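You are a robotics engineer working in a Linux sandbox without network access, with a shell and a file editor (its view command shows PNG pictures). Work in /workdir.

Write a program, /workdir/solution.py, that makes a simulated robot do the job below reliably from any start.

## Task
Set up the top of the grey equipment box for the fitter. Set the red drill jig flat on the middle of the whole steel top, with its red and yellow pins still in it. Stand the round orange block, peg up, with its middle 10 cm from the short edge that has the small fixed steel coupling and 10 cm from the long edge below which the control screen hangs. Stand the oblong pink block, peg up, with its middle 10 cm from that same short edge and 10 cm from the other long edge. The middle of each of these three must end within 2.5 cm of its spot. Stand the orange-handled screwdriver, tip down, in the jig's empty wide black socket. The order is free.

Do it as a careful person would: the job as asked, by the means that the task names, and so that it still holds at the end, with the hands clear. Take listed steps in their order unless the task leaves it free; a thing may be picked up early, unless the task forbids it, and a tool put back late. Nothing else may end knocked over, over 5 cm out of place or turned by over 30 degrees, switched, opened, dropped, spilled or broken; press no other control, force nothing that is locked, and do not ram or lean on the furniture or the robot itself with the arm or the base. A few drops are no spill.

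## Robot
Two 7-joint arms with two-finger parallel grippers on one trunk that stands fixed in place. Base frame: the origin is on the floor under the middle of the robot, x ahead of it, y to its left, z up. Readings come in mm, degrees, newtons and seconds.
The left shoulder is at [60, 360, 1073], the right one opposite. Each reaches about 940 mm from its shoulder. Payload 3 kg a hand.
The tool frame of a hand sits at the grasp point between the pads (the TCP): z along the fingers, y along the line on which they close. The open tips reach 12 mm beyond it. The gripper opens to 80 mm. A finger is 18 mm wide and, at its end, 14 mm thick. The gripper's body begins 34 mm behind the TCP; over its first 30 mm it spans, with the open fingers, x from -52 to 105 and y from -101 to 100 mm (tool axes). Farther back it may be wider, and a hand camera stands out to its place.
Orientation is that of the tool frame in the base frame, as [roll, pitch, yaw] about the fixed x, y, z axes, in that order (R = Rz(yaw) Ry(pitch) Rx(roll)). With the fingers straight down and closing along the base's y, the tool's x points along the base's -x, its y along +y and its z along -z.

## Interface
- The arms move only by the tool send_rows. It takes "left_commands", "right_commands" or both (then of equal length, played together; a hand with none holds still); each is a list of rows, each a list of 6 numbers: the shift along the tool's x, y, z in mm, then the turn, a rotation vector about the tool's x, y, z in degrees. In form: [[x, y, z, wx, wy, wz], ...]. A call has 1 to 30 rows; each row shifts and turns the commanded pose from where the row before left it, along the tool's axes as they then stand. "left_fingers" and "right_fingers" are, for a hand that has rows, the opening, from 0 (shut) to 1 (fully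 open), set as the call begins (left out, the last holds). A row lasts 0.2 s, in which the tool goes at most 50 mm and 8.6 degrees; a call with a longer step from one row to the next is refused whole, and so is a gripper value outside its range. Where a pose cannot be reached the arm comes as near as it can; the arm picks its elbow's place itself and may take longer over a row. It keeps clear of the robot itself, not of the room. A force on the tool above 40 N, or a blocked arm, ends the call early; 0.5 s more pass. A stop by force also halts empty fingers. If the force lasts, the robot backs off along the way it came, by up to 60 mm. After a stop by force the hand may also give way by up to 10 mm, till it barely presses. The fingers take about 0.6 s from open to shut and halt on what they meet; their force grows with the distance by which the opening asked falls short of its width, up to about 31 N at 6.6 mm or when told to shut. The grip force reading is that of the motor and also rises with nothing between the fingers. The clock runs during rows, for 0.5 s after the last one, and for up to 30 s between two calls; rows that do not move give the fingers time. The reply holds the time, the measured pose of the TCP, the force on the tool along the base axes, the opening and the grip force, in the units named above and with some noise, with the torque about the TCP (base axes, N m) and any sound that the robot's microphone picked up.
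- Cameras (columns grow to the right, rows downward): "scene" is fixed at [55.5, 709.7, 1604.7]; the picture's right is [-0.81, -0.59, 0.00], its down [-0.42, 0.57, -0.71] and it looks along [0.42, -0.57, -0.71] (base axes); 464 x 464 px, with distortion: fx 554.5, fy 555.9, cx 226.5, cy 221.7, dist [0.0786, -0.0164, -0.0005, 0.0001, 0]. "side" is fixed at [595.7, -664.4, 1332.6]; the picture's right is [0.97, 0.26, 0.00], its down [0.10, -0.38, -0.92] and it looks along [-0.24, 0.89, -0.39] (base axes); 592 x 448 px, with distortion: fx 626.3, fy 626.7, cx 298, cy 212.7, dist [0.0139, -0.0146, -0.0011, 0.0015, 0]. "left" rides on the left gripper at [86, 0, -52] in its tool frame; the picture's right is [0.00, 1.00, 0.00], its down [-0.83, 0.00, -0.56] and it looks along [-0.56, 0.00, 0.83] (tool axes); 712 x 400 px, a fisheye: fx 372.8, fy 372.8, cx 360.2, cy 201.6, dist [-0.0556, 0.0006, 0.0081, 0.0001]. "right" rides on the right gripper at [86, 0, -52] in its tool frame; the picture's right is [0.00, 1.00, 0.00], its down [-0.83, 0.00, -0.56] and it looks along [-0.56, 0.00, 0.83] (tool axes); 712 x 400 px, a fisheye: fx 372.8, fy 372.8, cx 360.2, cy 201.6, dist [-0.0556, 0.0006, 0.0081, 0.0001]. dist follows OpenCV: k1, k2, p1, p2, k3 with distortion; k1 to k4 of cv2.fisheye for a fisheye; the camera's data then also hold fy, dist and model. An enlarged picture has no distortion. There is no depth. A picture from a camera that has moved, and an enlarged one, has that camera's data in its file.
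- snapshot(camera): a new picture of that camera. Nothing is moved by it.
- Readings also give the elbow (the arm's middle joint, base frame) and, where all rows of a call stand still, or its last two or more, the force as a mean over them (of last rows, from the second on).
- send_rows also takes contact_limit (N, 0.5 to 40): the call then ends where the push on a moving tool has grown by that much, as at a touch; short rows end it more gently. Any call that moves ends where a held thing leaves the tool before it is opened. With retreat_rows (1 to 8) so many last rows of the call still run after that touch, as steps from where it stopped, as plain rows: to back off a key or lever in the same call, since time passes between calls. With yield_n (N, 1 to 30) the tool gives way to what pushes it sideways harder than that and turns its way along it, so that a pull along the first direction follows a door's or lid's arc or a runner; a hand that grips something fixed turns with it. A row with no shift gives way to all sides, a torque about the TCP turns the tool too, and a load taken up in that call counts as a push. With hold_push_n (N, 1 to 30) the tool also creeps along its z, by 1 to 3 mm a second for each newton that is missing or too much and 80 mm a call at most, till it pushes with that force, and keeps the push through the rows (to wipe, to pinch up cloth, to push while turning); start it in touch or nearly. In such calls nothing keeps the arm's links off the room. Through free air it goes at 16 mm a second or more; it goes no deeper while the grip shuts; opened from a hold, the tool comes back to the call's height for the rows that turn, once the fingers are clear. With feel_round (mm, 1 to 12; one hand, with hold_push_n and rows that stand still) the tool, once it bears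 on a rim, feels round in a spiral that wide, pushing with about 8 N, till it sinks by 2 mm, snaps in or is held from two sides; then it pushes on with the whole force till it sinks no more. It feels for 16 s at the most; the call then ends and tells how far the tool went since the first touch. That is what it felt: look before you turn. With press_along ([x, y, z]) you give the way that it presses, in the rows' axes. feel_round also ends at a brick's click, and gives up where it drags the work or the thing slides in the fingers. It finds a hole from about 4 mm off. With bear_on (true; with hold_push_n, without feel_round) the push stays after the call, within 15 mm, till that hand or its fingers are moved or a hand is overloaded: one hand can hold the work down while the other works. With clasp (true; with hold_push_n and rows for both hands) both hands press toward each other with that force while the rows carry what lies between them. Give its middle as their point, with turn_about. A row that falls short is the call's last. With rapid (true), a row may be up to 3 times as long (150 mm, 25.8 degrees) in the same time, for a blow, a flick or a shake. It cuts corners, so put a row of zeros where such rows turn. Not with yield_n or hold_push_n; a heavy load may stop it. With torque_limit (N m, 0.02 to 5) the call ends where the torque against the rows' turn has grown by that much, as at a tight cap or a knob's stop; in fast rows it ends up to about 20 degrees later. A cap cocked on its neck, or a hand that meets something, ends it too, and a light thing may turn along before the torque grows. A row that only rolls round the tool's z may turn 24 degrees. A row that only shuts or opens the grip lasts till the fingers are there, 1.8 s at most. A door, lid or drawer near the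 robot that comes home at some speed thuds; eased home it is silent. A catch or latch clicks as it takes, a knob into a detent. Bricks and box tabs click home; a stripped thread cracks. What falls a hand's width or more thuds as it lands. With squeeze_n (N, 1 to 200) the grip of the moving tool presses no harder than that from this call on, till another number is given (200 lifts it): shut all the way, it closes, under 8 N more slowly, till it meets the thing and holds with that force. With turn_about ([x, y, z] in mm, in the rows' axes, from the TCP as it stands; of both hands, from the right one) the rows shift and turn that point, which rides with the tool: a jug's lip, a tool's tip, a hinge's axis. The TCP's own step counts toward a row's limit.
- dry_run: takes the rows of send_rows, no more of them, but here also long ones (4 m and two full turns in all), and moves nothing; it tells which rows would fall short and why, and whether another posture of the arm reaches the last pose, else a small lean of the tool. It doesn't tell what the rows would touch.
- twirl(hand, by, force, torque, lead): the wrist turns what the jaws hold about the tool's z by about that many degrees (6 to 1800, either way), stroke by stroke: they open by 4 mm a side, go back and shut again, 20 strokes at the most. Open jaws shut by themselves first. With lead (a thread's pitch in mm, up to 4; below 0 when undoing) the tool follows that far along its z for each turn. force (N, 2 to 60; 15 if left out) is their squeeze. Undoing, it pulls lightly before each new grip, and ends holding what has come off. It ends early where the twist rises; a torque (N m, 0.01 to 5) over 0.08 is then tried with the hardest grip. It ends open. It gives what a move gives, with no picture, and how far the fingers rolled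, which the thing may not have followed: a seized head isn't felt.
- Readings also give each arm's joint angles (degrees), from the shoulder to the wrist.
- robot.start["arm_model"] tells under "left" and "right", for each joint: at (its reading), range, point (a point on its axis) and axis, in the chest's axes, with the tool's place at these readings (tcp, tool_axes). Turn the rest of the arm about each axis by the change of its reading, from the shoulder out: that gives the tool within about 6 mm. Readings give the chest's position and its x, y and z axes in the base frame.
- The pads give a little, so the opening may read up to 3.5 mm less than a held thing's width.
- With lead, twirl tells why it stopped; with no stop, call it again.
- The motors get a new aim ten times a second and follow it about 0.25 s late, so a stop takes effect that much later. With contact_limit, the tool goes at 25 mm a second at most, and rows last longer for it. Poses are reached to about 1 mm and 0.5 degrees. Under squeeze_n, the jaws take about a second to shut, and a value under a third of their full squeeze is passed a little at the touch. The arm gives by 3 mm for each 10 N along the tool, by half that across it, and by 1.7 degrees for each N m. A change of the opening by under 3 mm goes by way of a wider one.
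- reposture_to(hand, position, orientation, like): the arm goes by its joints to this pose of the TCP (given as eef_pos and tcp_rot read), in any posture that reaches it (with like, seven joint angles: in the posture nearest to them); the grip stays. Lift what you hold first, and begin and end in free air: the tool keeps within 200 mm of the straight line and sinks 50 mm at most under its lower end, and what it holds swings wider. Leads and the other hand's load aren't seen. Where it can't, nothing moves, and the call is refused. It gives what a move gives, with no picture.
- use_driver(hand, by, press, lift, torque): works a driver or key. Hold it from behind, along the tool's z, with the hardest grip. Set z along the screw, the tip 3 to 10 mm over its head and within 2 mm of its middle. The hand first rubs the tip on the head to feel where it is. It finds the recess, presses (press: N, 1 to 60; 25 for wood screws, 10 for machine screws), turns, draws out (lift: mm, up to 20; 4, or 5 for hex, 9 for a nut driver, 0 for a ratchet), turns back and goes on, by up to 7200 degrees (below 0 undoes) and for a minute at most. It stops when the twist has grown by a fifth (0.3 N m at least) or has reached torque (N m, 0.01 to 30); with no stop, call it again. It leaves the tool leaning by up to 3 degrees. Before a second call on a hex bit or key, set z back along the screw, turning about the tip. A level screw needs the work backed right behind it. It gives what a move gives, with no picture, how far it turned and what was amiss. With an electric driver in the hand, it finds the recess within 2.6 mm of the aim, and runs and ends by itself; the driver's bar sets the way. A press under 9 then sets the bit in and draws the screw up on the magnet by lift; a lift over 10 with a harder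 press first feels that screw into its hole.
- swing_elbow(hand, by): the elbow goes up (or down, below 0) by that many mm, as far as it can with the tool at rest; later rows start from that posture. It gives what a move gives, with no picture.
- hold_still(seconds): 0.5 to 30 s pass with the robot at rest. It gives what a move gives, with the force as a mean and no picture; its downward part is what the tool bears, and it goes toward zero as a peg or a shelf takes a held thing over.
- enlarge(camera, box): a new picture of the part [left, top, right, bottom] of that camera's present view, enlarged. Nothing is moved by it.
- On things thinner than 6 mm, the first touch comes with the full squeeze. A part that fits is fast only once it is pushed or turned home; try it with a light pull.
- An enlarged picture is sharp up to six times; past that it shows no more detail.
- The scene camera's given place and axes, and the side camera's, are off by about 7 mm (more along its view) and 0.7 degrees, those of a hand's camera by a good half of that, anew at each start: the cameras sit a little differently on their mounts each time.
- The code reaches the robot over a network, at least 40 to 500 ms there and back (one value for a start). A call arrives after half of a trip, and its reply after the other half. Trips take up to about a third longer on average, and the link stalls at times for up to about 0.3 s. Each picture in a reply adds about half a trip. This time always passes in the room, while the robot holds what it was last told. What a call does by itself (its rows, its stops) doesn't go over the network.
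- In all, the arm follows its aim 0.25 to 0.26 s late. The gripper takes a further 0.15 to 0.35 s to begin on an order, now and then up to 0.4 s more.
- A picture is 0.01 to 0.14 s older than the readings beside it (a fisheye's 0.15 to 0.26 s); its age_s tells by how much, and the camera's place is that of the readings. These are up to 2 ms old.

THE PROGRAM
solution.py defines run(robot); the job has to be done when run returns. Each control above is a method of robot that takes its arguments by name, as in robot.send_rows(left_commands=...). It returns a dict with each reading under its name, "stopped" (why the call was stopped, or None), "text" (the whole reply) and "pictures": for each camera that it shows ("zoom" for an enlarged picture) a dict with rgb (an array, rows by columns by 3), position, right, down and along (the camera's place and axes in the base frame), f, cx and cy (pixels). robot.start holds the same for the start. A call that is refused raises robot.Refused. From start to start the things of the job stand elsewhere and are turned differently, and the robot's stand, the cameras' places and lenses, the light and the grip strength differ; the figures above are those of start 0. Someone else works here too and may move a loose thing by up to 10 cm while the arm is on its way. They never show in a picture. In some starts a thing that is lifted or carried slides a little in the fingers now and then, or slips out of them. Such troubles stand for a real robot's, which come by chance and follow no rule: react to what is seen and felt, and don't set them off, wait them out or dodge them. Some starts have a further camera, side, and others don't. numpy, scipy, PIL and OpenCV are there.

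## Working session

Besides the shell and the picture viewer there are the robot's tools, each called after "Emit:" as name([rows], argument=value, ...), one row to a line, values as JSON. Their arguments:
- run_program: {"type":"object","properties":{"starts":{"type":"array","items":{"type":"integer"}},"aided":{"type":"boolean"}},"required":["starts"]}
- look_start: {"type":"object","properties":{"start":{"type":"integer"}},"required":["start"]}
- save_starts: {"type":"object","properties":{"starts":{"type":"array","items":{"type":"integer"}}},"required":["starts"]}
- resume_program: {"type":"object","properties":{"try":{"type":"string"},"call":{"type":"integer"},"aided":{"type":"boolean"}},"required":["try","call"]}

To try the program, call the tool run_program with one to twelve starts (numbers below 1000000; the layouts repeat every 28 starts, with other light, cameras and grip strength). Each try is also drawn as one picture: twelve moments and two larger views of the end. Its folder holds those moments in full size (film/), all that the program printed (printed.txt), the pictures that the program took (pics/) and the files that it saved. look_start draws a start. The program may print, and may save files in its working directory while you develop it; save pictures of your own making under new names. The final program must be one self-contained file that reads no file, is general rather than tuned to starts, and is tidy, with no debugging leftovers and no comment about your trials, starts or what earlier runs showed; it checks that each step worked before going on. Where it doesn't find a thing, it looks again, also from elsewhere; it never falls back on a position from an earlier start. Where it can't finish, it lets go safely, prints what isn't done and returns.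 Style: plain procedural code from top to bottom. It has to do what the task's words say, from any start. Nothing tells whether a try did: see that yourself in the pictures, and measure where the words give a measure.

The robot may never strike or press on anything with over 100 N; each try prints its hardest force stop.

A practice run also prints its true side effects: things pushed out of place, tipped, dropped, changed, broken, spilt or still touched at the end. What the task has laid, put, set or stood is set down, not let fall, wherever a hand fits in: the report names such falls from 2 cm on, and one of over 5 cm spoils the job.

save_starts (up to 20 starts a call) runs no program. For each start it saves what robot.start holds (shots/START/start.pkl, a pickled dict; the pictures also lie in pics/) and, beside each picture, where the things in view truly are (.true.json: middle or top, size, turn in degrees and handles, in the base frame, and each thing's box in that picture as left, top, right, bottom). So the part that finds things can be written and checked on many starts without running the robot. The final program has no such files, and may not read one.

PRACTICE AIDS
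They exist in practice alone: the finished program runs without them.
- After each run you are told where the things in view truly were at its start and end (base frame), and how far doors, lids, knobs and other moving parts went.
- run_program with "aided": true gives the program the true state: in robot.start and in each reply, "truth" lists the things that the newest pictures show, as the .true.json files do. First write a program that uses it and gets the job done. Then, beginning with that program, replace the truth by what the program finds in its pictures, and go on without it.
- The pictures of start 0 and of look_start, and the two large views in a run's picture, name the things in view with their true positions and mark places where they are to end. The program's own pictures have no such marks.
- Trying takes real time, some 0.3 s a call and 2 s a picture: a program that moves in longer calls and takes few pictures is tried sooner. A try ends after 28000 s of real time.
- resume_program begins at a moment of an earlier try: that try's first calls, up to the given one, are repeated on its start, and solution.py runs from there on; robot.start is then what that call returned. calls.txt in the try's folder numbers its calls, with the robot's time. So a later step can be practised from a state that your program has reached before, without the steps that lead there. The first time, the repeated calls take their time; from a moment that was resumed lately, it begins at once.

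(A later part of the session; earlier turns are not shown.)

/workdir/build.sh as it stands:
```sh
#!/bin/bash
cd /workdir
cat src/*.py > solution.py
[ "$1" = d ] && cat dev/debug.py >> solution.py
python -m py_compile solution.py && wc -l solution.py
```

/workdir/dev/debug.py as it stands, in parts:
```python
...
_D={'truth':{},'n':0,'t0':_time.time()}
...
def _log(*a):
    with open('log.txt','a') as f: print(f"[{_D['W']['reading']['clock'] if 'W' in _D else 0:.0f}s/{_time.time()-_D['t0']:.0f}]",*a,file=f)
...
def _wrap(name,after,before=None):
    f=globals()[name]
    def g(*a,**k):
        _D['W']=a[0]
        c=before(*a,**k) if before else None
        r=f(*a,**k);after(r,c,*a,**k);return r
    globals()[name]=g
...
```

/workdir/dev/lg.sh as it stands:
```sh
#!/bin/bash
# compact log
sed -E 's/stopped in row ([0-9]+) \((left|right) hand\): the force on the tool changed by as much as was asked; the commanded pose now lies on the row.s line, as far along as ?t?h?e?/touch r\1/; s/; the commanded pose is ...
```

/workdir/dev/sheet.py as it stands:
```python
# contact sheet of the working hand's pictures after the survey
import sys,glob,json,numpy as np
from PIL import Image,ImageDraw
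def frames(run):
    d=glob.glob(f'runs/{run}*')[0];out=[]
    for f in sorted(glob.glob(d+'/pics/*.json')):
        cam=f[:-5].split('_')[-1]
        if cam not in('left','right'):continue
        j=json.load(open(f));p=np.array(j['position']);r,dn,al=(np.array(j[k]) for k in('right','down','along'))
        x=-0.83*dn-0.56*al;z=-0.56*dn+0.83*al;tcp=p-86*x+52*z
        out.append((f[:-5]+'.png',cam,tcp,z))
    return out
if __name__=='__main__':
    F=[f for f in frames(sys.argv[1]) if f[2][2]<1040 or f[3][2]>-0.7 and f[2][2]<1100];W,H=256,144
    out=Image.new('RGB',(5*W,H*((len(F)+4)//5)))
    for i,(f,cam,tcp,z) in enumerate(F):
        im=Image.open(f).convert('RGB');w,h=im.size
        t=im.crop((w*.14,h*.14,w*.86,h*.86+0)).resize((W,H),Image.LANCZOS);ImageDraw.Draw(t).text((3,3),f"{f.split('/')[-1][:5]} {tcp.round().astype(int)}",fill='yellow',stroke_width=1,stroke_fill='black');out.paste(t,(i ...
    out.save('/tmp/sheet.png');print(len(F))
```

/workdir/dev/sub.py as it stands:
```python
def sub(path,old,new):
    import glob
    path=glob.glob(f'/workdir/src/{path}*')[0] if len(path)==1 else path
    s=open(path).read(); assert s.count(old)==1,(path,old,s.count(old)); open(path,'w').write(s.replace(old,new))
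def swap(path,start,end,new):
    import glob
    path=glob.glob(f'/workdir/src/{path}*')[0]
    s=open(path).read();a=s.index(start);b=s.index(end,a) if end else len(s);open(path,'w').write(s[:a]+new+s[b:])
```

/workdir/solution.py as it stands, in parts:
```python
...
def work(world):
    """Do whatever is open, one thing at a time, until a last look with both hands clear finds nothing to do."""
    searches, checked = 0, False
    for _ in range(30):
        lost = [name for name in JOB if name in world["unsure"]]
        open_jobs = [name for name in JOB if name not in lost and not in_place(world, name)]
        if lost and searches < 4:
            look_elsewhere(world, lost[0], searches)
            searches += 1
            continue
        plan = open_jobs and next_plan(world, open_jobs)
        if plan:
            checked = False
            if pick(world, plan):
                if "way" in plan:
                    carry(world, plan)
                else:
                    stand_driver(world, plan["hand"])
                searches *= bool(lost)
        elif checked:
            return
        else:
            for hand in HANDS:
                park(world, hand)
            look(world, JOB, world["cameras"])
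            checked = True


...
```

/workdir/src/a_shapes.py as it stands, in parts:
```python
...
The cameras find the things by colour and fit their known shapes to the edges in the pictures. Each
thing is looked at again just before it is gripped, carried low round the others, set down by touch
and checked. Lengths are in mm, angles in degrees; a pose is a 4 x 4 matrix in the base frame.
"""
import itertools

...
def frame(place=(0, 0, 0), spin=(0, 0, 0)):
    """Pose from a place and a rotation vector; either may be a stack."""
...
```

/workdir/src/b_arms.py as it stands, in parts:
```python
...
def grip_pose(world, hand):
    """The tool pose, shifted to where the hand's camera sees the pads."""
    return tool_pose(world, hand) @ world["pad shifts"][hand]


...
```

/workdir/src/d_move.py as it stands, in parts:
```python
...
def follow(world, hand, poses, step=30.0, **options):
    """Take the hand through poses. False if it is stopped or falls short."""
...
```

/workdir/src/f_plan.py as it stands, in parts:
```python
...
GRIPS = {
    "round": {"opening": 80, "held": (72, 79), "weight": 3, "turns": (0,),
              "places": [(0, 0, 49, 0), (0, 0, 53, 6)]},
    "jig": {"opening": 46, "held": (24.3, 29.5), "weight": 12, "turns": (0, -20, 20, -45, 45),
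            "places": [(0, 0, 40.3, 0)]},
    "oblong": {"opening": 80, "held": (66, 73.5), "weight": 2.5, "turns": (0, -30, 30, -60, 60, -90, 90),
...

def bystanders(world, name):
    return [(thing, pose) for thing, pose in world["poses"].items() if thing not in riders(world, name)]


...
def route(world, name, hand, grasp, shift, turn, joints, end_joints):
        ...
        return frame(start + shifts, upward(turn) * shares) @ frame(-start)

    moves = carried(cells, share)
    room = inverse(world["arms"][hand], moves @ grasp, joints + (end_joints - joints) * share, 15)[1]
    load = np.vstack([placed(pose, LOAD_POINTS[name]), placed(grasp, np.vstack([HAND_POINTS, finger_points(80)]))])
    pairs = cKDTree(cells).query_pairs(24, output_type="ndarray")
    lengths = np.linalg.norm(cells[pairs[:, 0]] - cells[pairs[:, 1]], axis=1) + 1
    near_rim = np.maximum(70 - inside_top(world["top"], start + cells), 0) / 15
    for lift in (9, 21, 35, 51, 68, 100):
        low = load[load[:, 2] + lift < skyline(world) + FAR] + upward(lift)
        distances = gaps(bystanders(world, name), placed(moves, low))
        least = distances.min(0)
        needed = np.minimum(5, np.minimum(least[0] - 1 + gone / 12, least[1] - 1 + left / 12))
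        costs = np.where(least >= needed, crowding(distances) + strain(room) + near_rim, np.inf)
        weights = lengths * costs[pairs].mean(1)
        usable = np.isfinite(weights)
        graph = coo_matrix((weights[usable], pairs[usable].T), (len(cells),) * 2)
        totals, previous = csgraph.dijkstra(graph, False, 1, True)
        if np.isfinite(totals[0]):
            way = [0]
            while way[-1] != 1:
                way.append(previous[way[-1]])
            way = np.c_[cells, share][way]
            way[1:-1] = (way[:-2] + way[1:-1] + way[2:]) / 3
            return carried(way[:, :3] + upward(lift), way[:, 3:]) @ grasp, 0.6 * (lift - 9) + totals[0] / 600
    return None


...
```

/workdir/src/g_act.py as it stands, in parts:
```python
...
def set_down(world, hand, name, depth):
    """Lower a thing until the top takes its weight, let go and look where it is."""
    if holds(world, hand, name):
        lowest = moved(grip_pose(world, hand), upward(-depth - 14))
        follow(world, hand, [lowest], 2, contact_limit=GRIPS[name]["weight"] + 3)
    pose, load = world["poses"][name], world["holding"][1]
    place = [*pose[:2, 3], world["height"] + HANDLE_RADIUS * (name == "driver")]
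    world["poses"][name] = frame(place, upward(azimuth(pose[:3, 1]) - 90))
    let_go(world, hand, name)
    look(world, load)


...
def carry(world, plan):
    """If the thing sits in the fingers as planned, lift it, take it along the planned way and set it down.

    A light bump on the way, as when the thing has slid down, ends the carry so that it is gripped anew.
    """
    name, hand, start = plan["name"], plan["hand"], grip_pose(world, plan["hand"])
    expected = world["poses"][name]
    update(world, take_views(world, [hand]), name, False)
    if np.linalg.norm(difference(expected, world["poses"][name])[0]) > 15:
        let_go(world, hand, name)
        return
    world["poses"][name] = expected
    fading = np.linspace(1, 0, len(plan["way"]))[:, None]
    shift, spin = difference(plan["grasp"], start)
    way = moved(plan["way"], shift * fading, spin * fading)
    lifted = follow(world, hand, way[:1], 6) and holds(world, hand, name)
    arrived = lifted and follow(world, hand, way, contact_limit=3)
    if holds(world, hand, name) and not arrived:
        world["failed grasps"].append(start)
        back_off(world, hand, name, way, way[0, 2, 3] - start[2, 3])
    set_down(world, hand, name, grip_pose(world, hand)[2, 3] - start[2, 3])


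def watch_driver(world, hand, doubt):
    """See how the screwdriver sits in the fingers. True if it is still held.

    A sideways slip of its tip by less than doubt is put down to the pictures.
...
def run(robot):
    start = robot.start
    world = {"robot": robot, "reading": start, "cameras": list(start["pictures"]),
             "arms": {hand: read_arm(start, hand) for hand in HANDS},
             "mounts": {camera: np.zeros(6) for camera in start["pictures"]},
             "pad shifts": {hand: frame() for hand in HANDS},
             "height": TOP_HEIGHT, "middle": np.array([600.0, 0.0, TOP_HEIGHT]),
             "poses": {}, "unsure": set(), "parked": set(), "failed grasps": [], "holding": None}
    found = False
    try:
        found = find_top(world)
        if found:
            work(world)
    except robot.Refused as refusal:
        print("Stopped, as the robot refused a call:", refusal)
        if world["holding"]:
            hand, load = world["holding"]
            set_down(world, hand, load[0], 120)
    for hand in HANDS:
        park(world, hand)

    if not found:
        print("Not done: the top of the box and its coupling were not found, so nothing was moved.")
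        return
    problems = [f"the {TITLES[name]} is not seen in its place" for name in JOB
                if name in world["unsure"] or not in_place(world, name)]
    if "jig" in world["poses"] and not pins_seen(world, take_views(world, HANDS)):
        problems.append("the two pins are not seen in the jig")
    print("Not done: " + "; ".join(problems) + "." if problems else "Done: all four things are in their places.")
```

View /workdir/runs/027_start324/film.png

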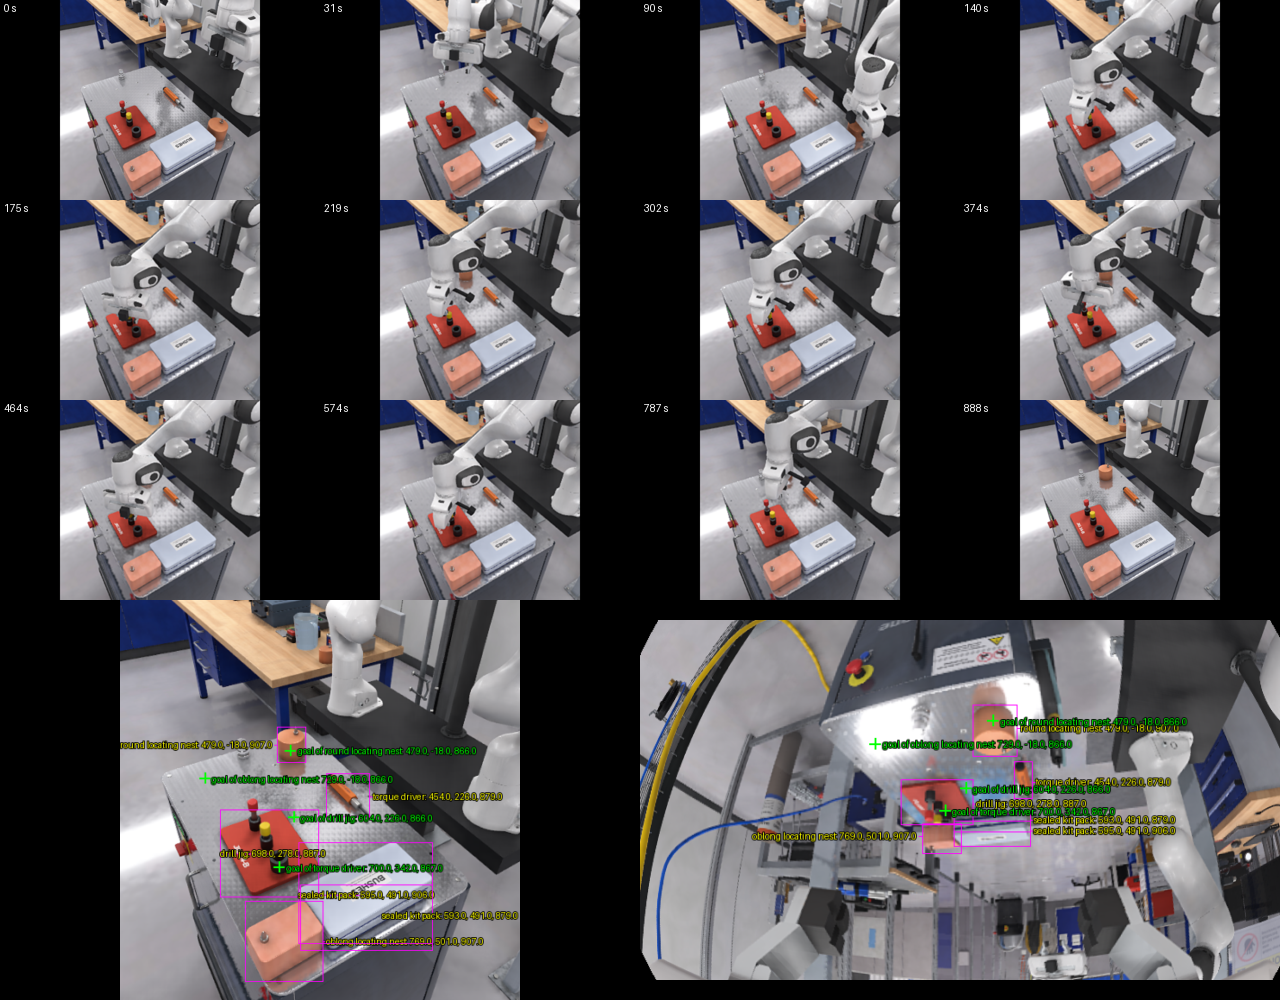

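```bash
cd /workdir; ./build.sh d; sed -i 's/for _ in range(30):/for _ in range(5):/' solution.py; cat >> solution.py <<'E'
def _c2(r,c,W,name,**k):
    if W['holding'] and W['holding'][1][0]=='jig' and name=='send_rows':
        h=W['holding'][0];t=_D['truth'].get('jig',{})
        _log('      row',len(k[h+'_commands']),k.get('contact_limit'),r[h+'_eef_pos'],r[h+'_ft_force'],r[h+'_torque'],r[h+'_width'],r[h+'_gripper_force'],t.get('centre'),t.get('tilt'))
        if r['stopped']:_log('      TEXT',r['text'][:300].replace('\n',' | '))
_wrap('command',_c2)
E
```

```text
1525 solution.py
```

Emit:
run_program(starts=[324,333], aided=true)

```text
start 324: the program ran to its end; ended at 252 s after 153 calls; force stops 0; side effects: none; picture: runs/028_start324/film.png
truly, at the start (base frame, mm): drill jig middle [714.0, 276.0, 887.0], turned 0.0 degrees; equipment box top top [604.0, 176.0, 866.0], turned 0.0 degrees; round locating nest middle [430.0, 496.0, 907.0], turned 0.0 degrees; oblong locating nest middle [769.0, 501.0, 907.0], turned 1.0 degrees; torque driver middle [454.0, 226.0, 879.0], turned 0.0 degrees; jig's bush socket top [714.0, 341.0, 867.0], turned 0.0 degrees; coupling dust cap middle [600.0, -79.0, 909.0], turned 0.0 degrees; sealed kit pack middle [595.0, 491.0, 906.0], turned 1.0 degrees; sealed kit pack middle [593.0, 491.0, 879.0], turned 0.0 degrees; red locating pin middle [714.0, 211.0, 919.0], turned 0.0 degrees; pendant stop button middle [361.0, 106.0, 803.0], slid to 0.0 (shut 0.0, open 5.0); yellow locating pin middle [714.0, 276.0, 911.0], turned 0.0 degrees
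truly, at the end (base frame, mm): drill jig middle [710.0, 276.0, 887.0], turned 0.0 degrees; equipment box top top [604.0, 176.0, 866.0], turned 0.0 degrees; round locating nest middle [479.0, -16.0, 907.0], turned 0.0 degrees; oblong locating nest middle [769.0, 501.0, 907.0], turned 1.0 degrees; torque driver middle [454.0, 226.0, 879.0], turned 0.0 degrees; jig's bush socket top [711.0, 341.0, 867.0], turned 0.0 degrees; sealed kit pack middle [595.0, 491.0, 906.0], turned 1.0 degrees; sealed kit pack middle [593.0, 491.0, 879.0], turned 0.0 degrees
truly, parts that move: pendant stop button slides from 0 (shut) to 5 (open) mm: 0 at the start, 0 to 0 on the way, 0 at the end; pendant power switch turns from 0 (shut) to 90 (open) degrees: 90 at the start, 90 to 90 on the way, 90 at the end; equipment box isolator turns from 0 (shut) to 90 (open) degrees: 90 at the start, 90 to 90 on the way, 90 at the end; emergency stop button slides from 0 (shut) to 6 (open) mm: 0 at the start, 0 to 0 on the way, 0 at the end; antenna turns from 0 (shut) to 180 (open) degrees: 0 at the start, 0 to 0 on the way, 0 at the end; blue reset button slides from 0 (shut) to 3 (open) mm: -0 at the start, -0 to -0 on the way, -0 at the end; equipment box door turns from 0 (shut) to 110 (open) degrees: 0 at the start, 0 to 0 on the way, 0 at the end
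Not done: the drill jig is not seen in its place; the oblong block is not seen in its place; the screwdriver is not seen in its place.

start 333: the program ran to its end; ended at 291 s after 165 calls; force stops 0; side effects: none; picture: runs/028_start333/film.png
truly, at the start (base frame, mm): drill jig middle [617.0, 140.0, 887.0], turned 0.0 degrees; equipment box top top [507.0, 40.0, 866.0], turned 0.0 degrees; round locating nest middle [333.0, 360.0, 907.0], turned 0.0 degrees; oblong locating nest middle [672.0, 365.0, 907.0], turned 1.0 degrees; torque driver middle [357.0, 90.0, 879.0], turned 0.0 degrees; jig's bush socket top [617.0, 205.0, 867.0], turned 0.0 degrees; sealed kit pack middle [498.0, 355.0, 906.0], turned 1.0 degrees; sealed kit pack middle [496.0, 355.0, 879.0], turned 0.0 degrees; red locating pin middle [617.0, 75.0, 919.0], turned 0.0 degrees; coupling dust cap middle [503.0, -215.0, 909.0], turned 0.0 degrees; yellow locating pin middle [617.0, 140.0, 911.0], turned 0.0 degrees
truly, at the end (base frame, mm): drill jig middle [612.0, 136.0, 887.0], turned 0.0 degrees; equipment box top top [507.0, 40.0, 866.0], turned 0.0 degrees; round locating nest middle [383.0, -154.0, 907.0], turned 0.0 degrees; oblong locating nest middle [672.0, 365.0, 907.0], turned 1.0 degrees; torque driver middle [357.0, 90.0, 879.0], turned 0.0 degrees; jig's bush socket top [612.0, 201.0, 867.0], turned 0.0 degrees; coupling dust cap middle [503.0, -215.0, 909.0], turned 0.0 degrees; sealed kit pack middle [498.0, 355.0, 906.0], turned 1.0 degrees; sealed kit pack middle [496.0, 355.0, 879.0], turned 0.0 degrees
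truly, parts that move: pendant power switch turns from 0 (shut) to 90 (open) degrees: 90 at the start, 90 to 90 on the way, 90 at the end; pendant stop button slides from 0 (shut) to 5 (open) mm: 0 at the start, 0 to 0 on the way, 0 at the end; equipment box isolator turns from 0 (shut) to 90 (open) degrees: 90 at the start, 90 to 90 on the way, 90 at the end; equipment box door turns from 0 (shut) to 110 (open) degrees: 0 at the start, 0 to 0 on the way, 0 at the end; emergency stop button slides from 0 (shut) to 6 (open) mm: 0 at the start, 0 to 0 on the way, 0 at the end
Not done: the drill jig is not seen in its place; the oblong block is not seen in its place; the screwdriver is not seen in its place.
```

```bash
cd /workdir; for r in 028_start324 028_start333; do echo == $r; dev/lg.sh $r 260 | sed -n '/PLAN jig/,$p' | grep -v -E "look|gripcheck|reach|TEXT|follow" | head -22 | cut -c1-170; done; grep TEXT runs/028_start324/log.txt | head -1
```

```text
== 028_start324
[135s/159] PLAN jig left h-135 t0 at[714.9 276.7 909.5] c22 lift9 turn0 to[604.3 228.1]
[159s/179] fingers left 0 -> 26.7 21.4 [0.0, 0.1, -0.1]
[161s/184] row 2 None [714.7, 277.6, 913.2] [0.0, -0.5, -10.0] [-0.01, -0.03, -0.02] 26.7 21.1 [714.0, 277.0, 887.0] 0
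[162s/186] stop left touch r2 [714.5 276.3 923.4] [-3.1, -1.0, 0.8] [0.0, 0.04, -0.02] 21.4
[162s/186] row 8 3 [714.5, 276.3, 923.4] [-3.1, -1.0, 0.8] [0.0, 0.04, -0.02] 21.4 20.9 [712.0, 275.0, 887.0] 0
[164s/187] fingers left 46.0 -> 46.1 0.0 [0.2, 0.5, -0.3]
[167s/193] PLAN jig left h-45 t0 at[713.8 275.9 909.5] c22 lift9 turn-0 to[604.3 228.1]
[186s/209] fingers left 0 -> 26.9 21.1 [-0.2, -0.4, 0.2]
[188s/214] row 2 None [714.9, 275.3, 919.1] [-2.1, -0.5, 1.1] [0.0, 0.15, 0.0] 20.8 21.7 [713.0, 277.0, 887.0] 0
[190s/215] fingers left 46.0 -> 46.0 0.0 [-1.2, -0.2, 0.9]
[193s/221] PLAN jig left h-135 t0 at[714.3 277.8 909.5] c22 lift9 turn-0 to[604.3 228.1]
[214s/240] fingers left 0 -> 27.0 21.2 [0.8, -1.2, 0.9]
[216s/245] row 2 None [713.0, 277.8, 920.1] [-1.9, -0.3, 1.2] [0.05, 0.04, 0.01] 20.7 21.2 [712.0, 277.0, 887.0] 0
[217s/247] fingers left 46.0 -> 45.8 0.1 [-0.8, 0.7, -0.1]
[221s/253] PLAN jig left h-135 t0 at[712.9 277.9 909.5] c22 lift9 turn-0 to[604.3 228.1]
[237s/267] fingers left 0 -> 26.7 21.1 [0.0, 0.0, -0.5]
[240s/272] row 2 None [711.1, 278.4, 913.6] [0.0, 1.0, -11.4] [-0.03, -0.04, 0.02] 26.8 21.1 [710.0, 277.0, 887.0] 0
[241s/273] stop left touch r1 [712. 278. 917.] [1.3, 0.1, 3.3] [0.02, -0.03, 0.0] 21.1
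[241s/273] row 8 3 [712.0, 278.0, 917.0] [1.3, 0.1, 3.3] [0.02, -0.03, 0.0] 21.1 21.3 [710.0, 276.0, 887.0] 0
[242s/275] fingers left 46.0 -> 45.8 0.1 [-0.5, -1.0, -0.8]
[251s/286] END
== 028_start333
[148s/168] PLAN jig left h-45 t0 at[618.1 140.3 910.1] c22 lift9 turn0 to[507.8 90. ]
[174s/191] fingers left 0 -> 26.9 23.8 [0.2, 1.4, 0.2]
[177s/196] row 2 None [616.9, 138.7, 913.4] [0.2, -0.1, -11.5] [0.02, 0.02, 0.02] 26.7 24.2 [616.0, 140.0, 888.0] 1
[178s/198] stop left touch r2 [616.9 137.9 922.8] [-1.3, 0.3, 0.2] [0.0, 0.05, 0.0] 21.1
[178s/198] row 8 3 [616.9, 137.9, 922.8] [-1.3, 0.3, 0.2] [0.0, 0.05, 0.0] 21.1 24.0 [615.0, 140.0, 887.0] 0
[180s/200] fingers left 46.0 -> 45.9 0.0 [-1.3, -0.2, 0.2]
[183s/206] PLAN jig left h45 t0 at[615.9 139.6 910.1] c22 lift9 turn0 to[507.8 90. ]
[208s/226] fingers left 0 -> 26.9 24.1 [0.1, 0.1, -0.2]
[210s/231] row 2 None [613.4, 139.0, 913.7] [0.3, 0.2, -11.8] [0.03, 0.01, 0.03] 26.8 24.7 [614.0, 140.0, 888.0] 1
[212s/233] stop left touch r2 [614.6 138.8 922.7] [0.1, 0.6, 0.2] [0.01, 0.0, -0.02] 20.9
[212s/233] row 8 3 [614.6, 138.8, 922.7] [0.1, 0.6, 0.2] [0.01, 0.0, -0.02] 20.9 23.9 [615.0, 139.0, 887.0] 0
[213s/234] fingers left 46.0 -> 46.3 0.1 [0.4, -0.8, 0.1]
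[217s/243] PLAN jig left h-134 t0 at[613.9 139.9 910.1] c22 lift9 turn-0 to[507.8 90. ]
[242s/263] fingers left 0 -> 26.8 24.0 [0.1, -0.8, 0.3]
[245s/269] row 2 None [613.9, 136.1, 913.9] [0.4, -0.1, -11.9] [-0.07, 0.0, -0.04] 26.5 23.4 [616.0, 138.0, 888.0] 1
[246s/271] stop left touch r2 [613.2 135.5 923.5] [-3.6, -1.3, 1.9] [-0.01, 0.06, -0.01] 21.2
[246s/271] row 8 3 [613.2, 135.5, 923.5] [-3.6, -1.3, 1.9] [-0.01, 0.06, -0.01] 21.2 24.7 [614.0, 137.0, 887.0] 0
[248s/273] fingers left 46.0 -> 46.1 0.1 [1.4, -0.2, -0.8]
[252s/279] PLAN jig left h-44 t0 at[614.8 133.9 910.1] c22 lift9 turn-0 to[507.8 90. ]
[274s/297] fingers left 0 -> 27.0 23.7 [-0.1, -0.4, 0.4]
[277s/302] row 2 None [614.9, 135.7, 915.1] [-2.4, -1.2, -2.8] [-0.04, 0.06, 0.02] 26.7 24.2 [614.0, 137.0, 887.0] 0
[278s/304] stop left touch r2 [614.8 134.4 922.2] [-1.0, -0.3, 0.6] [-0.03, 0.03, 0.01] 21.0
[162s/186]       TEXT clock: 162.5 | left_eef_pos: [714.5, 276.3, 923.4] | left_tcp_rot: [-180.0, 0.0, 45.2] | left_ft_force: [-3.1, -1.0, 0.8] | left_torque: [0.0, 0.04, -0.02] | left_width: 21.4 | left_gripper_force: 20.9 | left_joint angles: [5.4, 28.4, 2.1, 101.2, -1.3, 50.3, -126.7] | left_elbow: [280.4, 335.7, 1309.3] | right_eef_po
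```

```bash
cd /workdir; python - <<'E'
import glob,re
R={}
for f in sorted(glob.glob('runs/0*/log.txt')):
    s=int(f.split('start')[1].split('/')[0]);t=open(f).read()
    for h,w,g in re.findall(r'fingers (\w+) 0 -> ([\d.]+) ([\d.]+)',t):R.setdefault(s,{}).setdefault(h[0],[]).append(float(g))
import numpy as np
print(sorted((round(min(np.median(v) for v in d.values()),1)) for s,d in R.items()))
print([(s,{h:round(float(np.median(v))) for h,v in d.items()}) for s,d in R.items() if min(np.median(v) for v in d.values())<29])
E
grep -h "PLAN jig" runs/0[12]*/log.txt | grep -o "lift[0-9]* turn[-0-9]*" | sort | uniq -c; awk '$2>157 && $2<163' runs/028_start324/calls.txt; awk '$2>172 && $2<179' runs/028_start333/calls.txt
cat > solution.py <<'E'
import numpy as np
from scipy.spatial.transform import Rotation as R
def run(robot):
    def show(t,r):
        j=[x for x in r.get('truth',[]) if x['name']=='drill jig']
        print(t,r['left_eef_pos'],r['left_tcp_rot'],r['left_ft_force'],r['left_torque'],r['left_width'],r['stopped'] and 'STOP',j and (j[0]['centre'],j[0]['yaw'],j[0].get('tilt')))
        return r
    r=robot.start
    def go(r,d,n,**k):
        M=R.from_euler('xyz',r['left_tcp_rot'],degrees=True).as_matrix();s=(M.T@np.array(d,float)/n).tolist()
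        return robot.send_rows(left_commands=[s+[0,0,0]]*n,**k)
    r=show('lift',go(r,[0,0,1.5],1))
    for i in range(5):r=show('slide',go(r,[-22,-10,0],3,contact_limit=20))
    show('still',robot.hold_still(seconds=1))
E
```

```text
[np.float64(21.0), np.float64(21.1), np.float64(21.1), np.float64(21.2), np.float64(21.9), np.float64(22.0), np.float64(22.2), np.float64(22.3), np.float64(23.0), np.float64(23.0), np.float64(23.9), np.float64(24.0), np.float64(24.0), np.float64(24.7), np.float64(25.9), np.float64(26.0), np.float64(27.0), np.float64(28.0), np.float64(28.8), np.float64(28.9), np.float64(29.1), np.float64(29.6), np.float64(30.0), np.float64(31.8), np.float64(32.2), np.float64(33.2), np.float64(33.8), np.float64(34.2), np.float64(35.0), np.float64(37.0), np.float64(39.0), np.float64(39.0), np.float64(39.1), np.float64(39.1), np.float64(39.7), np.float64(40.9), np.float64(40.9), np.float64(41.0), np.float64(41.2), np.float64(41.8), np.float64(42.1), np.float64(42.8), np.float64(43.0), np.float64(43.8), np.float64(44.0), np.float64(44.2)]
[(5, {'l': 26, 'r': 26}), (45, {'r': 21, 'l': 21}), (57, {'l': 26, 'r': 26}), (59, {'r': 22, 'l': 22}), (62, {'l': 27}), (63, {'r': 22, 'l': 22}), (78, {'r': 23, 'l': 22}), (85, {'l': 23}), (116, {'l': 22}), (135, {'l': 25, 'r': 25}), (138, {'r': 21, 'l': 21}), (141, {'l': 24}), (142, {'r': 28, 'l': 28}), (187, {'l': 24}), (188, {'l': 29, 'r': 29}), (235, {'r': 21, 'l': 21}), (237, {'l': 29, 'r': 29}), (239, {'l': 23, 'r': 23}), (324, {'l': 21}), (333, {'r': 24, 'l': 24})]
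     29 lift9 turn-0
     34 lift9 turn0
73 158.8 s send_rows
74 159.9 s hold_still
75 160.1 s snapshot
76 161.3 s send_rows
77 162.5 s send_rows
74 172.5 s send_rows
75 174.3 s send_rows
76 175.6 s hold_still
77 175.8 s snapshot
78 177.1 s send_rows
79 178.5 s send_rows
```

```bash
cd /workdir; for s in 45 59 63 78 116 138 235 239 141 187; do for f in runs/0*_start$s/log.txt; do echo "== $f"; sed -n '/PLAN jig/,/look.*\[.jig.\].*$/p' $f >/dev/null; grep -A12 "PLAN jig" $f | grep -E "PLAN jig|fingers .* 0 ->|follow|stop" | sed -E 's/stopped in row.*as far along as ?t?h?e?//; s/ +/ /g' | cut -c1-130 | head -5; done; done 2>/dev/null | head -70
```

```text
== runs/012_start45/log.txt
[120s/217] PLAN jig left h-135 t0 at[713. -17.9 906.5] c22 lift9 turn-0 to[602.5 -62.6]
[146s/243] fingers left 0 -> 26.8 21.2 [1.6, -2.8, 0.3]
[147s/245] follow True left [-0.5 -0.7 4.8] [ 0. -0.1 -0.1] [25.4, 47.0, 6.6, 71.4, -5.1, 61.9, -102.5] 
[150s/249] follow True left [-2.6 -1.7 -6. ] [ 0.1 0.4 -0.1] [31.9, 33.2, 7.1, 93.5, -5.0, 53.3, -94.2] 
== runs/014_start59/log.txt
[119s/194] PLAN jig left h-135 t0 at[614.7 65.1 909.9] c22 lift9 turn0 to[505.5 17.3]
[146s/221] fingers left 0 -> 26.9 21.6 [0.7, 0.7, -0.5]
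[147s/224] follow True left [-0.5 -0.2 4.9] [-0. -0.1 0. ] [23.1, 24.5, 5.3, 109.2, -2.7, 46.3, -105.4] 
[149s/228] follow True left [ -2. 1.1 -11.4] [ 0.4 0.8 -0. ] [28.6, 13.4, 9.1, 124.0, -3.4, 42.0, -95.0] 
[153s/232] follow True left [ 2. -1.1 6.9] [-0.4 -0.6 -0. ] [28.2, 11.1, 9.6, 123.0, -2.6, 45.9, -95.5] 
== runs/014_start63/log.txt
[120s/215] PLAN jig right h135 t0 at[599.1 139.2 910.3] c22 lift9 turn-0 to[489.9 88.1]
[145s/236] fingers right 0 -> 26.9 22.3 [0.5, 0.4, -0.1]
[152s/246] PLAN jig left h-135 t0 at[600.3 141.3 910.3] c22 lift9 turn0 to[489.9 88.1]
[178s/267] fingers left 0 -> 26.9 22.0 [-0.8, 1.2, -0.9]
[182s/272] follow True left [-2.5 0.8 -6. ] [0.2 0.4 0. ] [23.3, 6.4, 9.0, 134.8, -1.6, 38.6, -101.4] 
== runs/014_start78/log.txt
[106s/205] PLAN jig left h-45 t0 at[693.1 139.9 910.5] c22 lift9 turn0 to[582.8 87.1]
[128s/224] fingers left 0 -> 26.7 22.8 [0.0, 0.1, -0.6]
[129s/225] follow True left [-0.6 0.5 5.7] [-0. -0.1 0. ] [15.7, 31.4, 4.1, 98.1, -2.6, 50.5, -24.2] 
[131s/229] follow True left [-1.9 0.5 -8.8] [ 0.2 0.6 -0. ] [21.0, 17.8, 6.8, 117.7, -3.1, 44.0, -15.3] 
[134s/231] follow True left [ 2.9 -0.2 3.3] [-0.3 -0.4 0. ] [20.9, 15.2, 7.1, 117.0, -2.8, 47.8, -15.4] 
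== runs/015_start116/log.txt
[112s/209] PLAN jig left h-45 t0 at[665.6 394.4 909.8] c22 lift9 turn0 to[556.1 343.7]
[135s/231] fingers left 0 -> 26.9 22.4 [-0.1, -0.2, 0.8]
[138s/237] follow True left [-0.4 -0.8 5.3] [ 0. -0. 0.] [-2.9, 21.3, -0.3, 114.4, -0.1, 44.4, -48.1] 
[143s/246] stop send_rows left [556.1 342.3 912. ] [-1.2, 0.6, -8.4] [0.08, -0.02, 0.06] 26.7
[171s/275] fingers left 0 -> 69.7 21.9 [0.1, -0.7, 0.5]
== runs/015_start138/log.txt
[123s/176] PLAN jig left h-45 t0 at[663.5 77. 908.4] c22 lift9 turn-0 to[553.6 30.1]
[151s/202] fingers left 0 -> 27.0 21.0 [-0.4, 0.0, -0.2]
[154s/208] follow True left [-0.3 0.1 5.1] [ 0.1 -0.1 0. ] [20.7, 30.6, 4.9, 99.3, -3.1, 50.2, -18.2] 
[157s/212] follow True left [-2.8 -1. -5.6] [-0.1 0.4 -0.1] [26.3, 18.7, 7.6, 116.8, -3.9, 44.4, -8.6] 
[186s/240] fingers left 0 -> 70.0 21.1 [-0.5, 1.4, 3.0]
== runs/020_start235/log.txt
[123s/141] PLAN jig left h-45 t0 at[588.9 139.2 910.5] c22 lift9 turn0 to[482.7 91.5]
[147s/158] fingers left 0 -> 27.0 21.1 [-2.6, -2.0, 0.1]
[149s/162] follow True left [-0.5 -0.7 4.7] [-0.1 -0.2 -0.1] [11.5, 17.1, 11.2, 121.5, -4.9, 42.1, -19.1] 
[154s/168] stop send_rows left [482.8 91.4 910.5] [0.0, 1.1, -9.3] [0.05, -0.09, -0.02] 27.0
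[177s/189] fingers left 0 -> 69.8 21.1 [0.9, 0.6, -0.4]
== runs/023_start239/log.txt
[134s/194] PLAN jig left h-45 t0 at[663.8 220.4 907.9] c22 lift9 turn0 to[553.3 171.7]
[155s/213] fingers left 0 -> 27.1 23.7 [0.1, -1.2, -0.7]
[158s/217] follow True left [ 0.3 -0.7 5.4] [-0.2 -0.4 0.1] [9.4, 23.5, 3.9, 111.1, -2.2, 45.9, -30.6] 
[161s/221] stop send_rows left [627.7 206.3 927.4] [-0.3, -2.2, 0.4] [-0.06, -0.01, 0.0] 21.2
[166s/229] PLAN jig left h-45 t0 at[626.2 207.2 907.9] c21 lift9 turn0 to[553.3 171.7]
== runs/016_start141/log.txt
[97s/152] PLAN jig left h-135 t0 at[663.7 392.2 909.8] c22 lift9 turn-0 to[553.2 344.8]
[119s/169] fingers left 0 -> 27.1 24.0 [-1.1, -0.1, -0.1]
[122s/173] follow True left [0.2 0.6 5.6] [-0.1 -0.2 0. ] [-2.7, 20.9, -0.2, 114.9, -0.2, 44.4, -137.8] 
[124s/175] stop send_rows left stopped in row 7 (left hand): the held thing left the tool; the commanded pose is now the measured 
[128s/183] PLAN jig left h-45 t0 at[664.7 392.4 909.8] c22 lift9 turn-0 to[553.2 344.8]
== runs/023_start141/log.txt
[130s/195] PLAN jig left h45 t0 at[663.8 392.4 910. ] c22 lift9 turn-0 to[553.3 344.9]
[148s/211] fingers left 0 -> 26.8 23.8 [0.0, -0.3, 0.4]
[159s/227] stop send_rows left [553.5 346.6 910. ] [-2.9, -0.1, -2.8] [0.16, 0.17, 0.08] 26.8
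[181s/249] fingers left 0 -> 70.0 23.4 [-0.4, -0.9, 2.1]
== runs/017_start187/log.txt
[107s/193] PLAN jig left h-45 t0 at[713.1 286.4 909.4] c22 lift9 turn-0 to[602.8 238.5]
[130s/218] fingers left 0 -> 26.8 23.7 [0.9, 0.0, -0.1]
[132s/223] follow True left [0.6 0.1 4.9] [-0.1 -0.1 -0. ] [5.4, 28.8, 1.3, 102.1, -1.1, 48.7, -37.8] 
[137s/230] stop send_rows left [605. 238. 910.6] [-0.2, -0.1, -8.9] [-0.04, -0.02, -0.01] 26.7
[165s/263] fingers left 0 -> 69.8 23.8 [0.8, 0.4, 0.3]
```

Emit:
resume_program(try="028_start324", call=74, aided=true)

```text
start 324: the program ran to its end; ended at 169 s after 7 calls; force stops 0; side effects: drill jig is still touched; picture: runs/029_start324/film.png
truly, at the start (base frame, mm): drill jig middle [714.0, 276.0, 887.0], turned 0.0 degrees; equipment box top top [604.0, 176.0, 866.0], turned 0.0 degrees; round locating nest middle [430.0, 496.0, 907.0], turned 0.0 degrees; oblong locating nest middle [769.0, 501.0, 907.0], turned 1.0 degrees; torque driver middle [454.0, 226.0, 879.0], turned 0.0 degrees; jig's bush socket top [714.0, 341.0, 867.0], turned 0.0 degrees; coupling dust cap middle [600.0, -79.0, 909.0], turned 0.0 degrees; sealed kit pack middle [595.0, 491.0, 906.0], turned 1.0 degrees; sealed kit pack middle [593.0, 491.0, 879.0], turned 0.0 degrees; red locating pin middle [714.0, 211.0, 919.0], turned 0.0 degrees; pendant stop button middle [361.0, 106.0, 803.0], slid to 0.0 (shut 0.0, open 5.0); yellow locating pin middle [714.0, 276.0, 911.0], turned 0.0 degrees
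truly, at the end (base frame, mm): drill jig middle [606.0, 230.0, 887.0], turned -11.0 degrees; equipment box top top [604.0, 176.0, 866.0], turned 0.0 degrees; round locating nest middle [480.0, -17.0, 907.0], turned 0.0 degrees; oblong locating nest middle [769.0, 501.0, 907.0], turned 1.0 degrees; torque driver middle [454.0, 226.0, 879.0], turned 0.0 degrees; jig's bush socket top [618.0, 294.0, 867.0], turned -11.0 degrees; yellow locating pin middle [606.0, 230.0, 911.0], turned -11.0 degrees; red locating pin middle [593.0, 166.0, 919.0], turned -11.0 degrees; sealed kit pack middle [595.0, 491.0, 906.0], turned 1.0 degrees; sealed kit pack middle [593.0, 491.0, 879.0], turned 0.0 degrees; pendant power switch middle [361.0, 286.0, 795.0], turned to 90.0 degrees (shut 0.0, open 90.0); pendant stop button middle [361.0, 106.0, 803.0], slid to 0.0 (shut 0.0, open 5.0); coupling dust cap middle [600.0, -79.0, 909.0], turned 0.0 degrees; cordless control pendant middle [358.0, 196.0, 675.0], turned -90.0 degrees; equipment box isolator middle [832.0, 1.0, 690.0], turned to 90.0 degrees (shut 0.0, open 90.0); equipment box door middle [818.0, 308.0, 569.0], turned to 0.0 degrees (shut 0.0, open 110.0)
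truly, parts that move: pendant stop button slides from 0 (shut) to 5 (open) mm: 0 at the start, 0 to 0 on the way, 0 at the end; pendant power switch turns from 0 (shut) to 90 (open) degrees: 90 at the start, 90 to 90 on the way, 90 at the end; equipment box isolator turns from 0 (shut) to 90 (open) degrees: 90 at the start, 90 to 90 on the way, 90 at the end; emergency stop button slides from 0 (shut) to 6 (open) mm: 0 at the start, 0 to 0 on the way, 0 at the end; equipment box door turns from 0 (shut) to 110 (open) degrees: 0 at the start, 0 to 0 on the way, 0 at the end
lift [714.7, 277.0, 909.3] [-180.0, -0.2, 45.4] [3.3, -0.4, -2.7] [0.03, -0.03, 0.04] 26.7 None ([713.0, 276.0, 887.0], 0.0, 0)
slide [693.6, 266.6, 909.6] [-180.0, -0.2, 45.3] [1.0, 0.7, -4.3] [-0.08, -0.16, 0.02] 26.7 None ([693.0, 266.0, 887.0], -1.0, 0)
slide [671.5, 256.7, 909.8] [-180.0, -0.2, 45.4] [0.7, 2.2, -1.9] [0.02, -0.01, -0.02] 26.7 None ([671.0, 256.0, 887.0], -2.0, 0)
slide [648.8, 247.5, 910.3] [-180.0, -0.3, 45.4] [2.0, 0.5, -1.2] [0.1, 0.03, 0.05] 26.6 None ([648.0, 247.0, 887.0], -3.0, 0)
slide [627.0, 238.7, 910.4] [-180.0, -0.3, 45.4] [3.3, 2.3, -1.2] [0.11, 0.0, 0.0] 26.8 None ([627.0, 239.0, 887.0], -7.0, 0)
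slide [604.9, 229.3, 910.4] [-180.0, -0.2, 45.4] [2.8, 1.3, -1.6] [0.07, -0.06, 0.05] 26.3 None ([606.0, 230.0, 887.0], -11.0, 0)
still [604.9, 229.3, 910.4] [-180.0, -0.2, 45.4] [3.6, 1.7, -1.1] [0.01, 0.0, 0.02] 26.3 None ([606.0, 230.0, 887.0], -11.0, 0)
```

```bash
cd /workdir; awk '$2>184 && $2<190' runs/028_start324/calls.txt; sed -i 's/for i in range(5):r=show(.slide.,go(r,\[-22,-10,0\],3,contact_limit=20))/for i in range(2):r=show("slide",go(r,[-55,-25,0],4,contact_limit=12))/; s/go(r,\[0,0,1.5\],1)/go(r,[0,0,2],1)/' solution.py; tail -4 solution.py
```

```text
94 185.8 s send_rows
95 187.1 s hold_still
96 187.2 s snapshot
97 188.4 s send_rows
98 189.7 s send_rows
        return robot.send_rows(left_commands=[s+[0,0,0]]*n,**k)
    r=show('lift',go(r,[0,0,2],1))
    for i in range(2):r=show("slide",go(r,[-55,-25,0],4,contact_limit=12))
    show('still',robot.hold_still(seconds=1))
```

Emit:
resume_program(try="028_start333", call=76, aided=true)

```text
start 333: the program ran to its end; ended at 182 s after 4 calls; force stops 0; side effects: drill jig is still touched; picture: runs/030_start333/film.png
truly, at the start (base frame, mm): drill jig middle [617.0, 140.0, 887.0], turned 0.0 degrees; equipment box top top [507.0, 40.0, 866.0], turned 0.0 degrees; round locating nest middle [333.0, 360.0, 907.0], turned 0.0 degrees; oblong locating nest middle [672.0, 365.0, 907.0], turned 1.0 degrees; torque driver middle [357.0, 90.0, 879.0], turned 0.0 degrees; jig's bush socket top [617.0, 205.0, 867.0], turned 0.0 degrees; sealed kit pack middle [498.0, 355.0, 906.0], turned 1.0 degrees; sealed kit pack middle [496.0, 355.0, 879.0], turned 0.0 degrees; red locating pin middle [617.0, 75.0, 919.0], turned 0.0 degrees; coupling dust cap middle [503.0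, -215.0, 909.0], turned 0.0 degrees; yellow locating pin middle [617.0, 140.0, 911.0], turned 0.0 degrees
truly, at the end (base frame, mm): drill jig middle [507.0, 90.0, 887.0], turned -7.0 degrees; equipment box top top [507.0, 40.0, 866.0], turned 0.0 degrees; round locating nest middle [383.0, -153.0, 907.0], turned 0.0 degrees; oblong locating nest middle [672.0, 365.0, 907.0], turned 1.0 degrees; torque driver middle [357.0, 90.0, 879.0], turned 0.0 degrees; jig's bush socket top [515.0, 155.0, 867.0], turned -7.0 degrees; yellow locating pin middle [507.0, 90.0, 911.0], turned -7.0 degrees; red locating pin middle [499.0, 26.0, 919.0], turned -7.0 degrees; sealed kit pack middle [498.0, 355.0, 906.0], turned 1.0 degrees; sealed kit pack middle [496.0, 355.0, 879.0], turned 0.0 degrees; pendant power switch middle [264.0, 150.0, 795.0], turned to 90.0 degrees (shut 0.0, open 90.0); pendant stop button middle [264.0, -30.0, 803.0], slid to 0.0 (shut 0.0, open 5.0); coupling dust cap middle [503.0, -215.0, 909.0], turned 0.0 degrees; cordless control pendant middle [261.0, 60.0, 675.0], turned -90.0 degrees; equipment box isolator middle [735.0, -135.0, 690.0], turned to 90.0 degrees (shut 0.0, open 90.0); equipment box door middle [721.0, 172.0, 569.0], turned to 0.0 degrees (shut 0.0, open 110.0)
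truly, parts that move: pendant power switch turns from 0 (shut) to 90 (open) degrees: 90 at the start, 90 to 90 on the way, 90 at the end; pendant stop button slides from 0 (shut) to 5 (open) mm: 0 at the start, 0 to 0 on the way, 0 at the end; equipment box isolator turns from 0 (shut) to 90 (open) degrees: 90 at the start, 90 to 90 on the way, 90 at the end; equipment box door turns from 0 (shut) to 110 (open) degrees: 0 at the start, 0 to 0 on the way, 0 at the end
lift [617.7, 138.2, 909.0] [-179.9, -0.2, 135.2] [0.0, -0.2, -3.4] [-0.03, -0.04, -0.07] 26.7 None ([616.0, 139.0, 887.0], 0.0, 0)
slide [562.8, 115.1, 910.1] [-180.0, -0.1, 135.2] [1.2, 1.9, -2.3] [0.1, -0.13, -0.01] 26.7 None ([562.0, 116.0, 887.0], -3.0, 0)
slide [507.8, 89.4, 910.7] [-179.9, 0.0, 135.3] [1.5, 0.0, -1.2] [0.1, -0.13, 0.09] 26.8 None ([507.0, 90.0, 887.0], -7.0, 0)
still [507.8, 89.5, 910.7] [-179.9, -0.1, 135.4] [2.4, 0.0, 0.5] [-0.07, -0.02, 0.01] 26.7 None ([507.0, 90.0, 887.0], -7.0, 0)
```

```bash
cd /workdir; python - <<'E'
exec(open('dev/sub.py').read())
sub('a','''thing is looked at again just before it is gripped, carried low round the others, set down by touch
and checked. Lengths are in mm, angles in degrees; a pose is a 4 x 4 matrix in the base frame.
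''','''thing is looked at again just before it is gripped, carried low round the others, set down by touch
and checked. If the fingers can't hold the heavy jig up, they slide it along the top instead.
Lengths are in mm, angles in degrees; a pose is a 4 x 4 matrix in the base frame.
''')
sub('f','''def bystanders(world, name):''','''def is_slid(world, name):
    return name == "jig" and world["jig too heavy"]


def bystanders(world, name):''')
sub('f','''    for lift in (9, 21, 35, 51, 68, 100):
''','''    lifts = (1,) if is_slid(world, name) else (9, 21, 35, 51, 68, 100)
    for lift in lifts:
''')
sub('f','''0.6 * (lift - 9) + totals[0] / 600''','''0.6 * (lift - lifts[0]) + totals[0] / 600''')
sub('g','''        follow(world, hand, [lowest], 2, contact_limit=GRIPS[name]["weight"] + 3)
''','''        follow(world, hand, [lowest], 2, contact_limit=3 + (0 if is_slid(world, name) else GRIPS[name]["weight"]))
''')
sub('g','''    A light bump on the way, as when the thing has slid down, ends the carry so that it is gripped anew.
''','''    A light bump on the way, as when the thing has slid down, ends the carry so that it is gripped anew.
    Once that has happened with the jig, it stays on the top and is slid the rest of the way.
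''')
sub('g','''follow(world, hand, way, contact_limit=3)
''','''follow(world, hand, way, contact_limit=GRIPS[name]["weight"] if is_slid(world, name) else 3)
''')
sub('g','''    set_down(world, hand, name, grip_pose(world, hand)[2, 3] - start[2, 3])


def watch''','''    set_down(world, hand, name, grip_pose(world, hand)[2, 3] - start[2, 3])
    if name == "jig" and not arrived:
        world["jig too heavy"] = True


def watch''')
sub('g','''"failed grasps": [], "holding": None}''','''"failed grasps": [], "holding": None,
             "jig too heavy": False}''')
E
awk 'length>120{print FILENAME": "FNR": "length}' src/*.py; sed -n '/^def carry/,/^def watch/p' src/g_act.py; ./build.sh d; cat >> solution.py <<'E'
def _c2(r,c,W,name,**k):
    if W['holding'] and W['holding'][1][0]=='jig' and name=='send_rows':
        h=W['holding'][0];t=_D['truth'].get('jig',{})
        _log('      row',len(k[h+'_commands']),k.get('contact_limit'),r[h+'_eef_pos'],r[h+'_ft_force'],r[h+'_torque'],r[h+'_width'],r[h+'_gripper_force'],t.get('centre'),t.get('yaw'),t.get('tilt'))
_wrap('command',_c2)
E
python - <<'E'
import sys;sys.path.insert(0,'dev')
from sheet import frames
for r in ('308','310','313','316','319','321','326','328','331','335'):
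    F=frames('027_start'+r);print(r,[ (f.split('/')[-1][:5],*t.round().astype(int).tolist()) for f,c,t,z in F if t[2]<945])
E
```

```text
def carry(world, plan):
    """If the thing sits in the fingers as planned, lift it, take it along the planned way and set it down.

    A light bump on the way, as when the thing has slid down, ends the carry so that it is gripped anew.
    Once that has happened with the jig, it stays on the top and is slid the rest of the way.
    """
    name, hand, start = plan["name"], plan["hand"], grip_pose(world, plan["hand"])
    expected = world["poses"][name]
    update(world, take_views(world, [hand]), name, False)
    if np.linalg.norm(difference(expected, world["poses"][name])[0]) > 15:
        let_go(world, hand, name)
        return
    world["poses"][name] = expected
    fading = np.linspace(1, 0, len(plan["way"]))[:, None]
    shift, spin = difference(plan["grasp"], start)
    way = moved(plan["way"], shift * fading, spin * fading)
    lifted = follow(world, hand, way[:1], 6) and holds(world, hand, name)
    arrived = lifted and follow(world, hand, way, contact_limit=GRIPS[name]["weight"] if is_slid(world, name) else 3)
    if holds(world, hand, name) and not arrived:
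        world["failed grasps"].append(start)
        back_off(world, hand, name, way, way[0, 2, 3] - start[2, 3])
    set_down(world, hand, name, grip_pose(world, hand)[2, 3] - start[2, 3])
    if name == "jig" and not arrived:
        world["jig too heavy"] = True


def watch_driver(world, hand, doubt):
1535 solution.py
308 [('056_l', 654, -110, 919), ('089_r', 367, 111, 909), ('117_r', 416, 137, 909), ('145_r', 312, -113, 913), ('204_l', 586, 273, 884)]
310 [('065_r', 378, 234, 917), ('094_l', 663, 79, 911), ('128_l', 719, 307, 916), ('162_l', 402, 6, 885)]
313 [('058_l', 444, 364, 919), ('089_l', 728, 143, 910), ('119_l', 791, 367, 923), ('150_l', 467, 69, 884)]
316 [('059_l', 430, 515, 920), ('091_l', 715, 294, 911), ('121_l', 770, 520, 915), ('151_l', 454, 221, 884)]
319 [('060_r', 305, 359, 922), ('087_r', 589, 138, 910), ('117_l', 571, 133, 909), ('142_l', 556, 130, 910), ('168_l', 556, 129, 910), ('186_l', 554, 130, 910), ('211_l', 535, 112, 911), ('238_l', 521, 108, 909), ('261_l', 514, 104, 911), ('284_l', 512, 101, 911), ('312_l', 643, 366, 915), ('344_r', 329, 64, 885)]
321 [('075_l', 380, 405, 923), ('106_l', 666, 184, 911), ('135_l', 719, 409, 916), ('168_r', 406, 110, 886)]
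326 [('071_l', 516, 361, 918), ('102_l', 799, 141, 910), ('131_l', 854, 366, 914), ('161_r', 736, -78, 915), ('195_l', 537, 68, 885)]
328 [('054_l', 537, 359, 919), ('086_l', 821, 140, 910), ('115_l', 875, 365, 915), ('146_r', 679, -75, 915), ('180_l', 561, 64, 884)]
331 [('060_l', 576, 364, 919), ('091_l', 860, 143, 909), ('117_l', 827, 121, 912), ('146_l', 915, 366, 920), ('177_r', 718, -76, 916), ('233_l', 598, 5, 885)]
335 [('059_l', 382, 549, 919), ('088_l', 666, 328, 911), ('118_l', 722, 554, 914), ('152_l', 407, 254, 884)]
```

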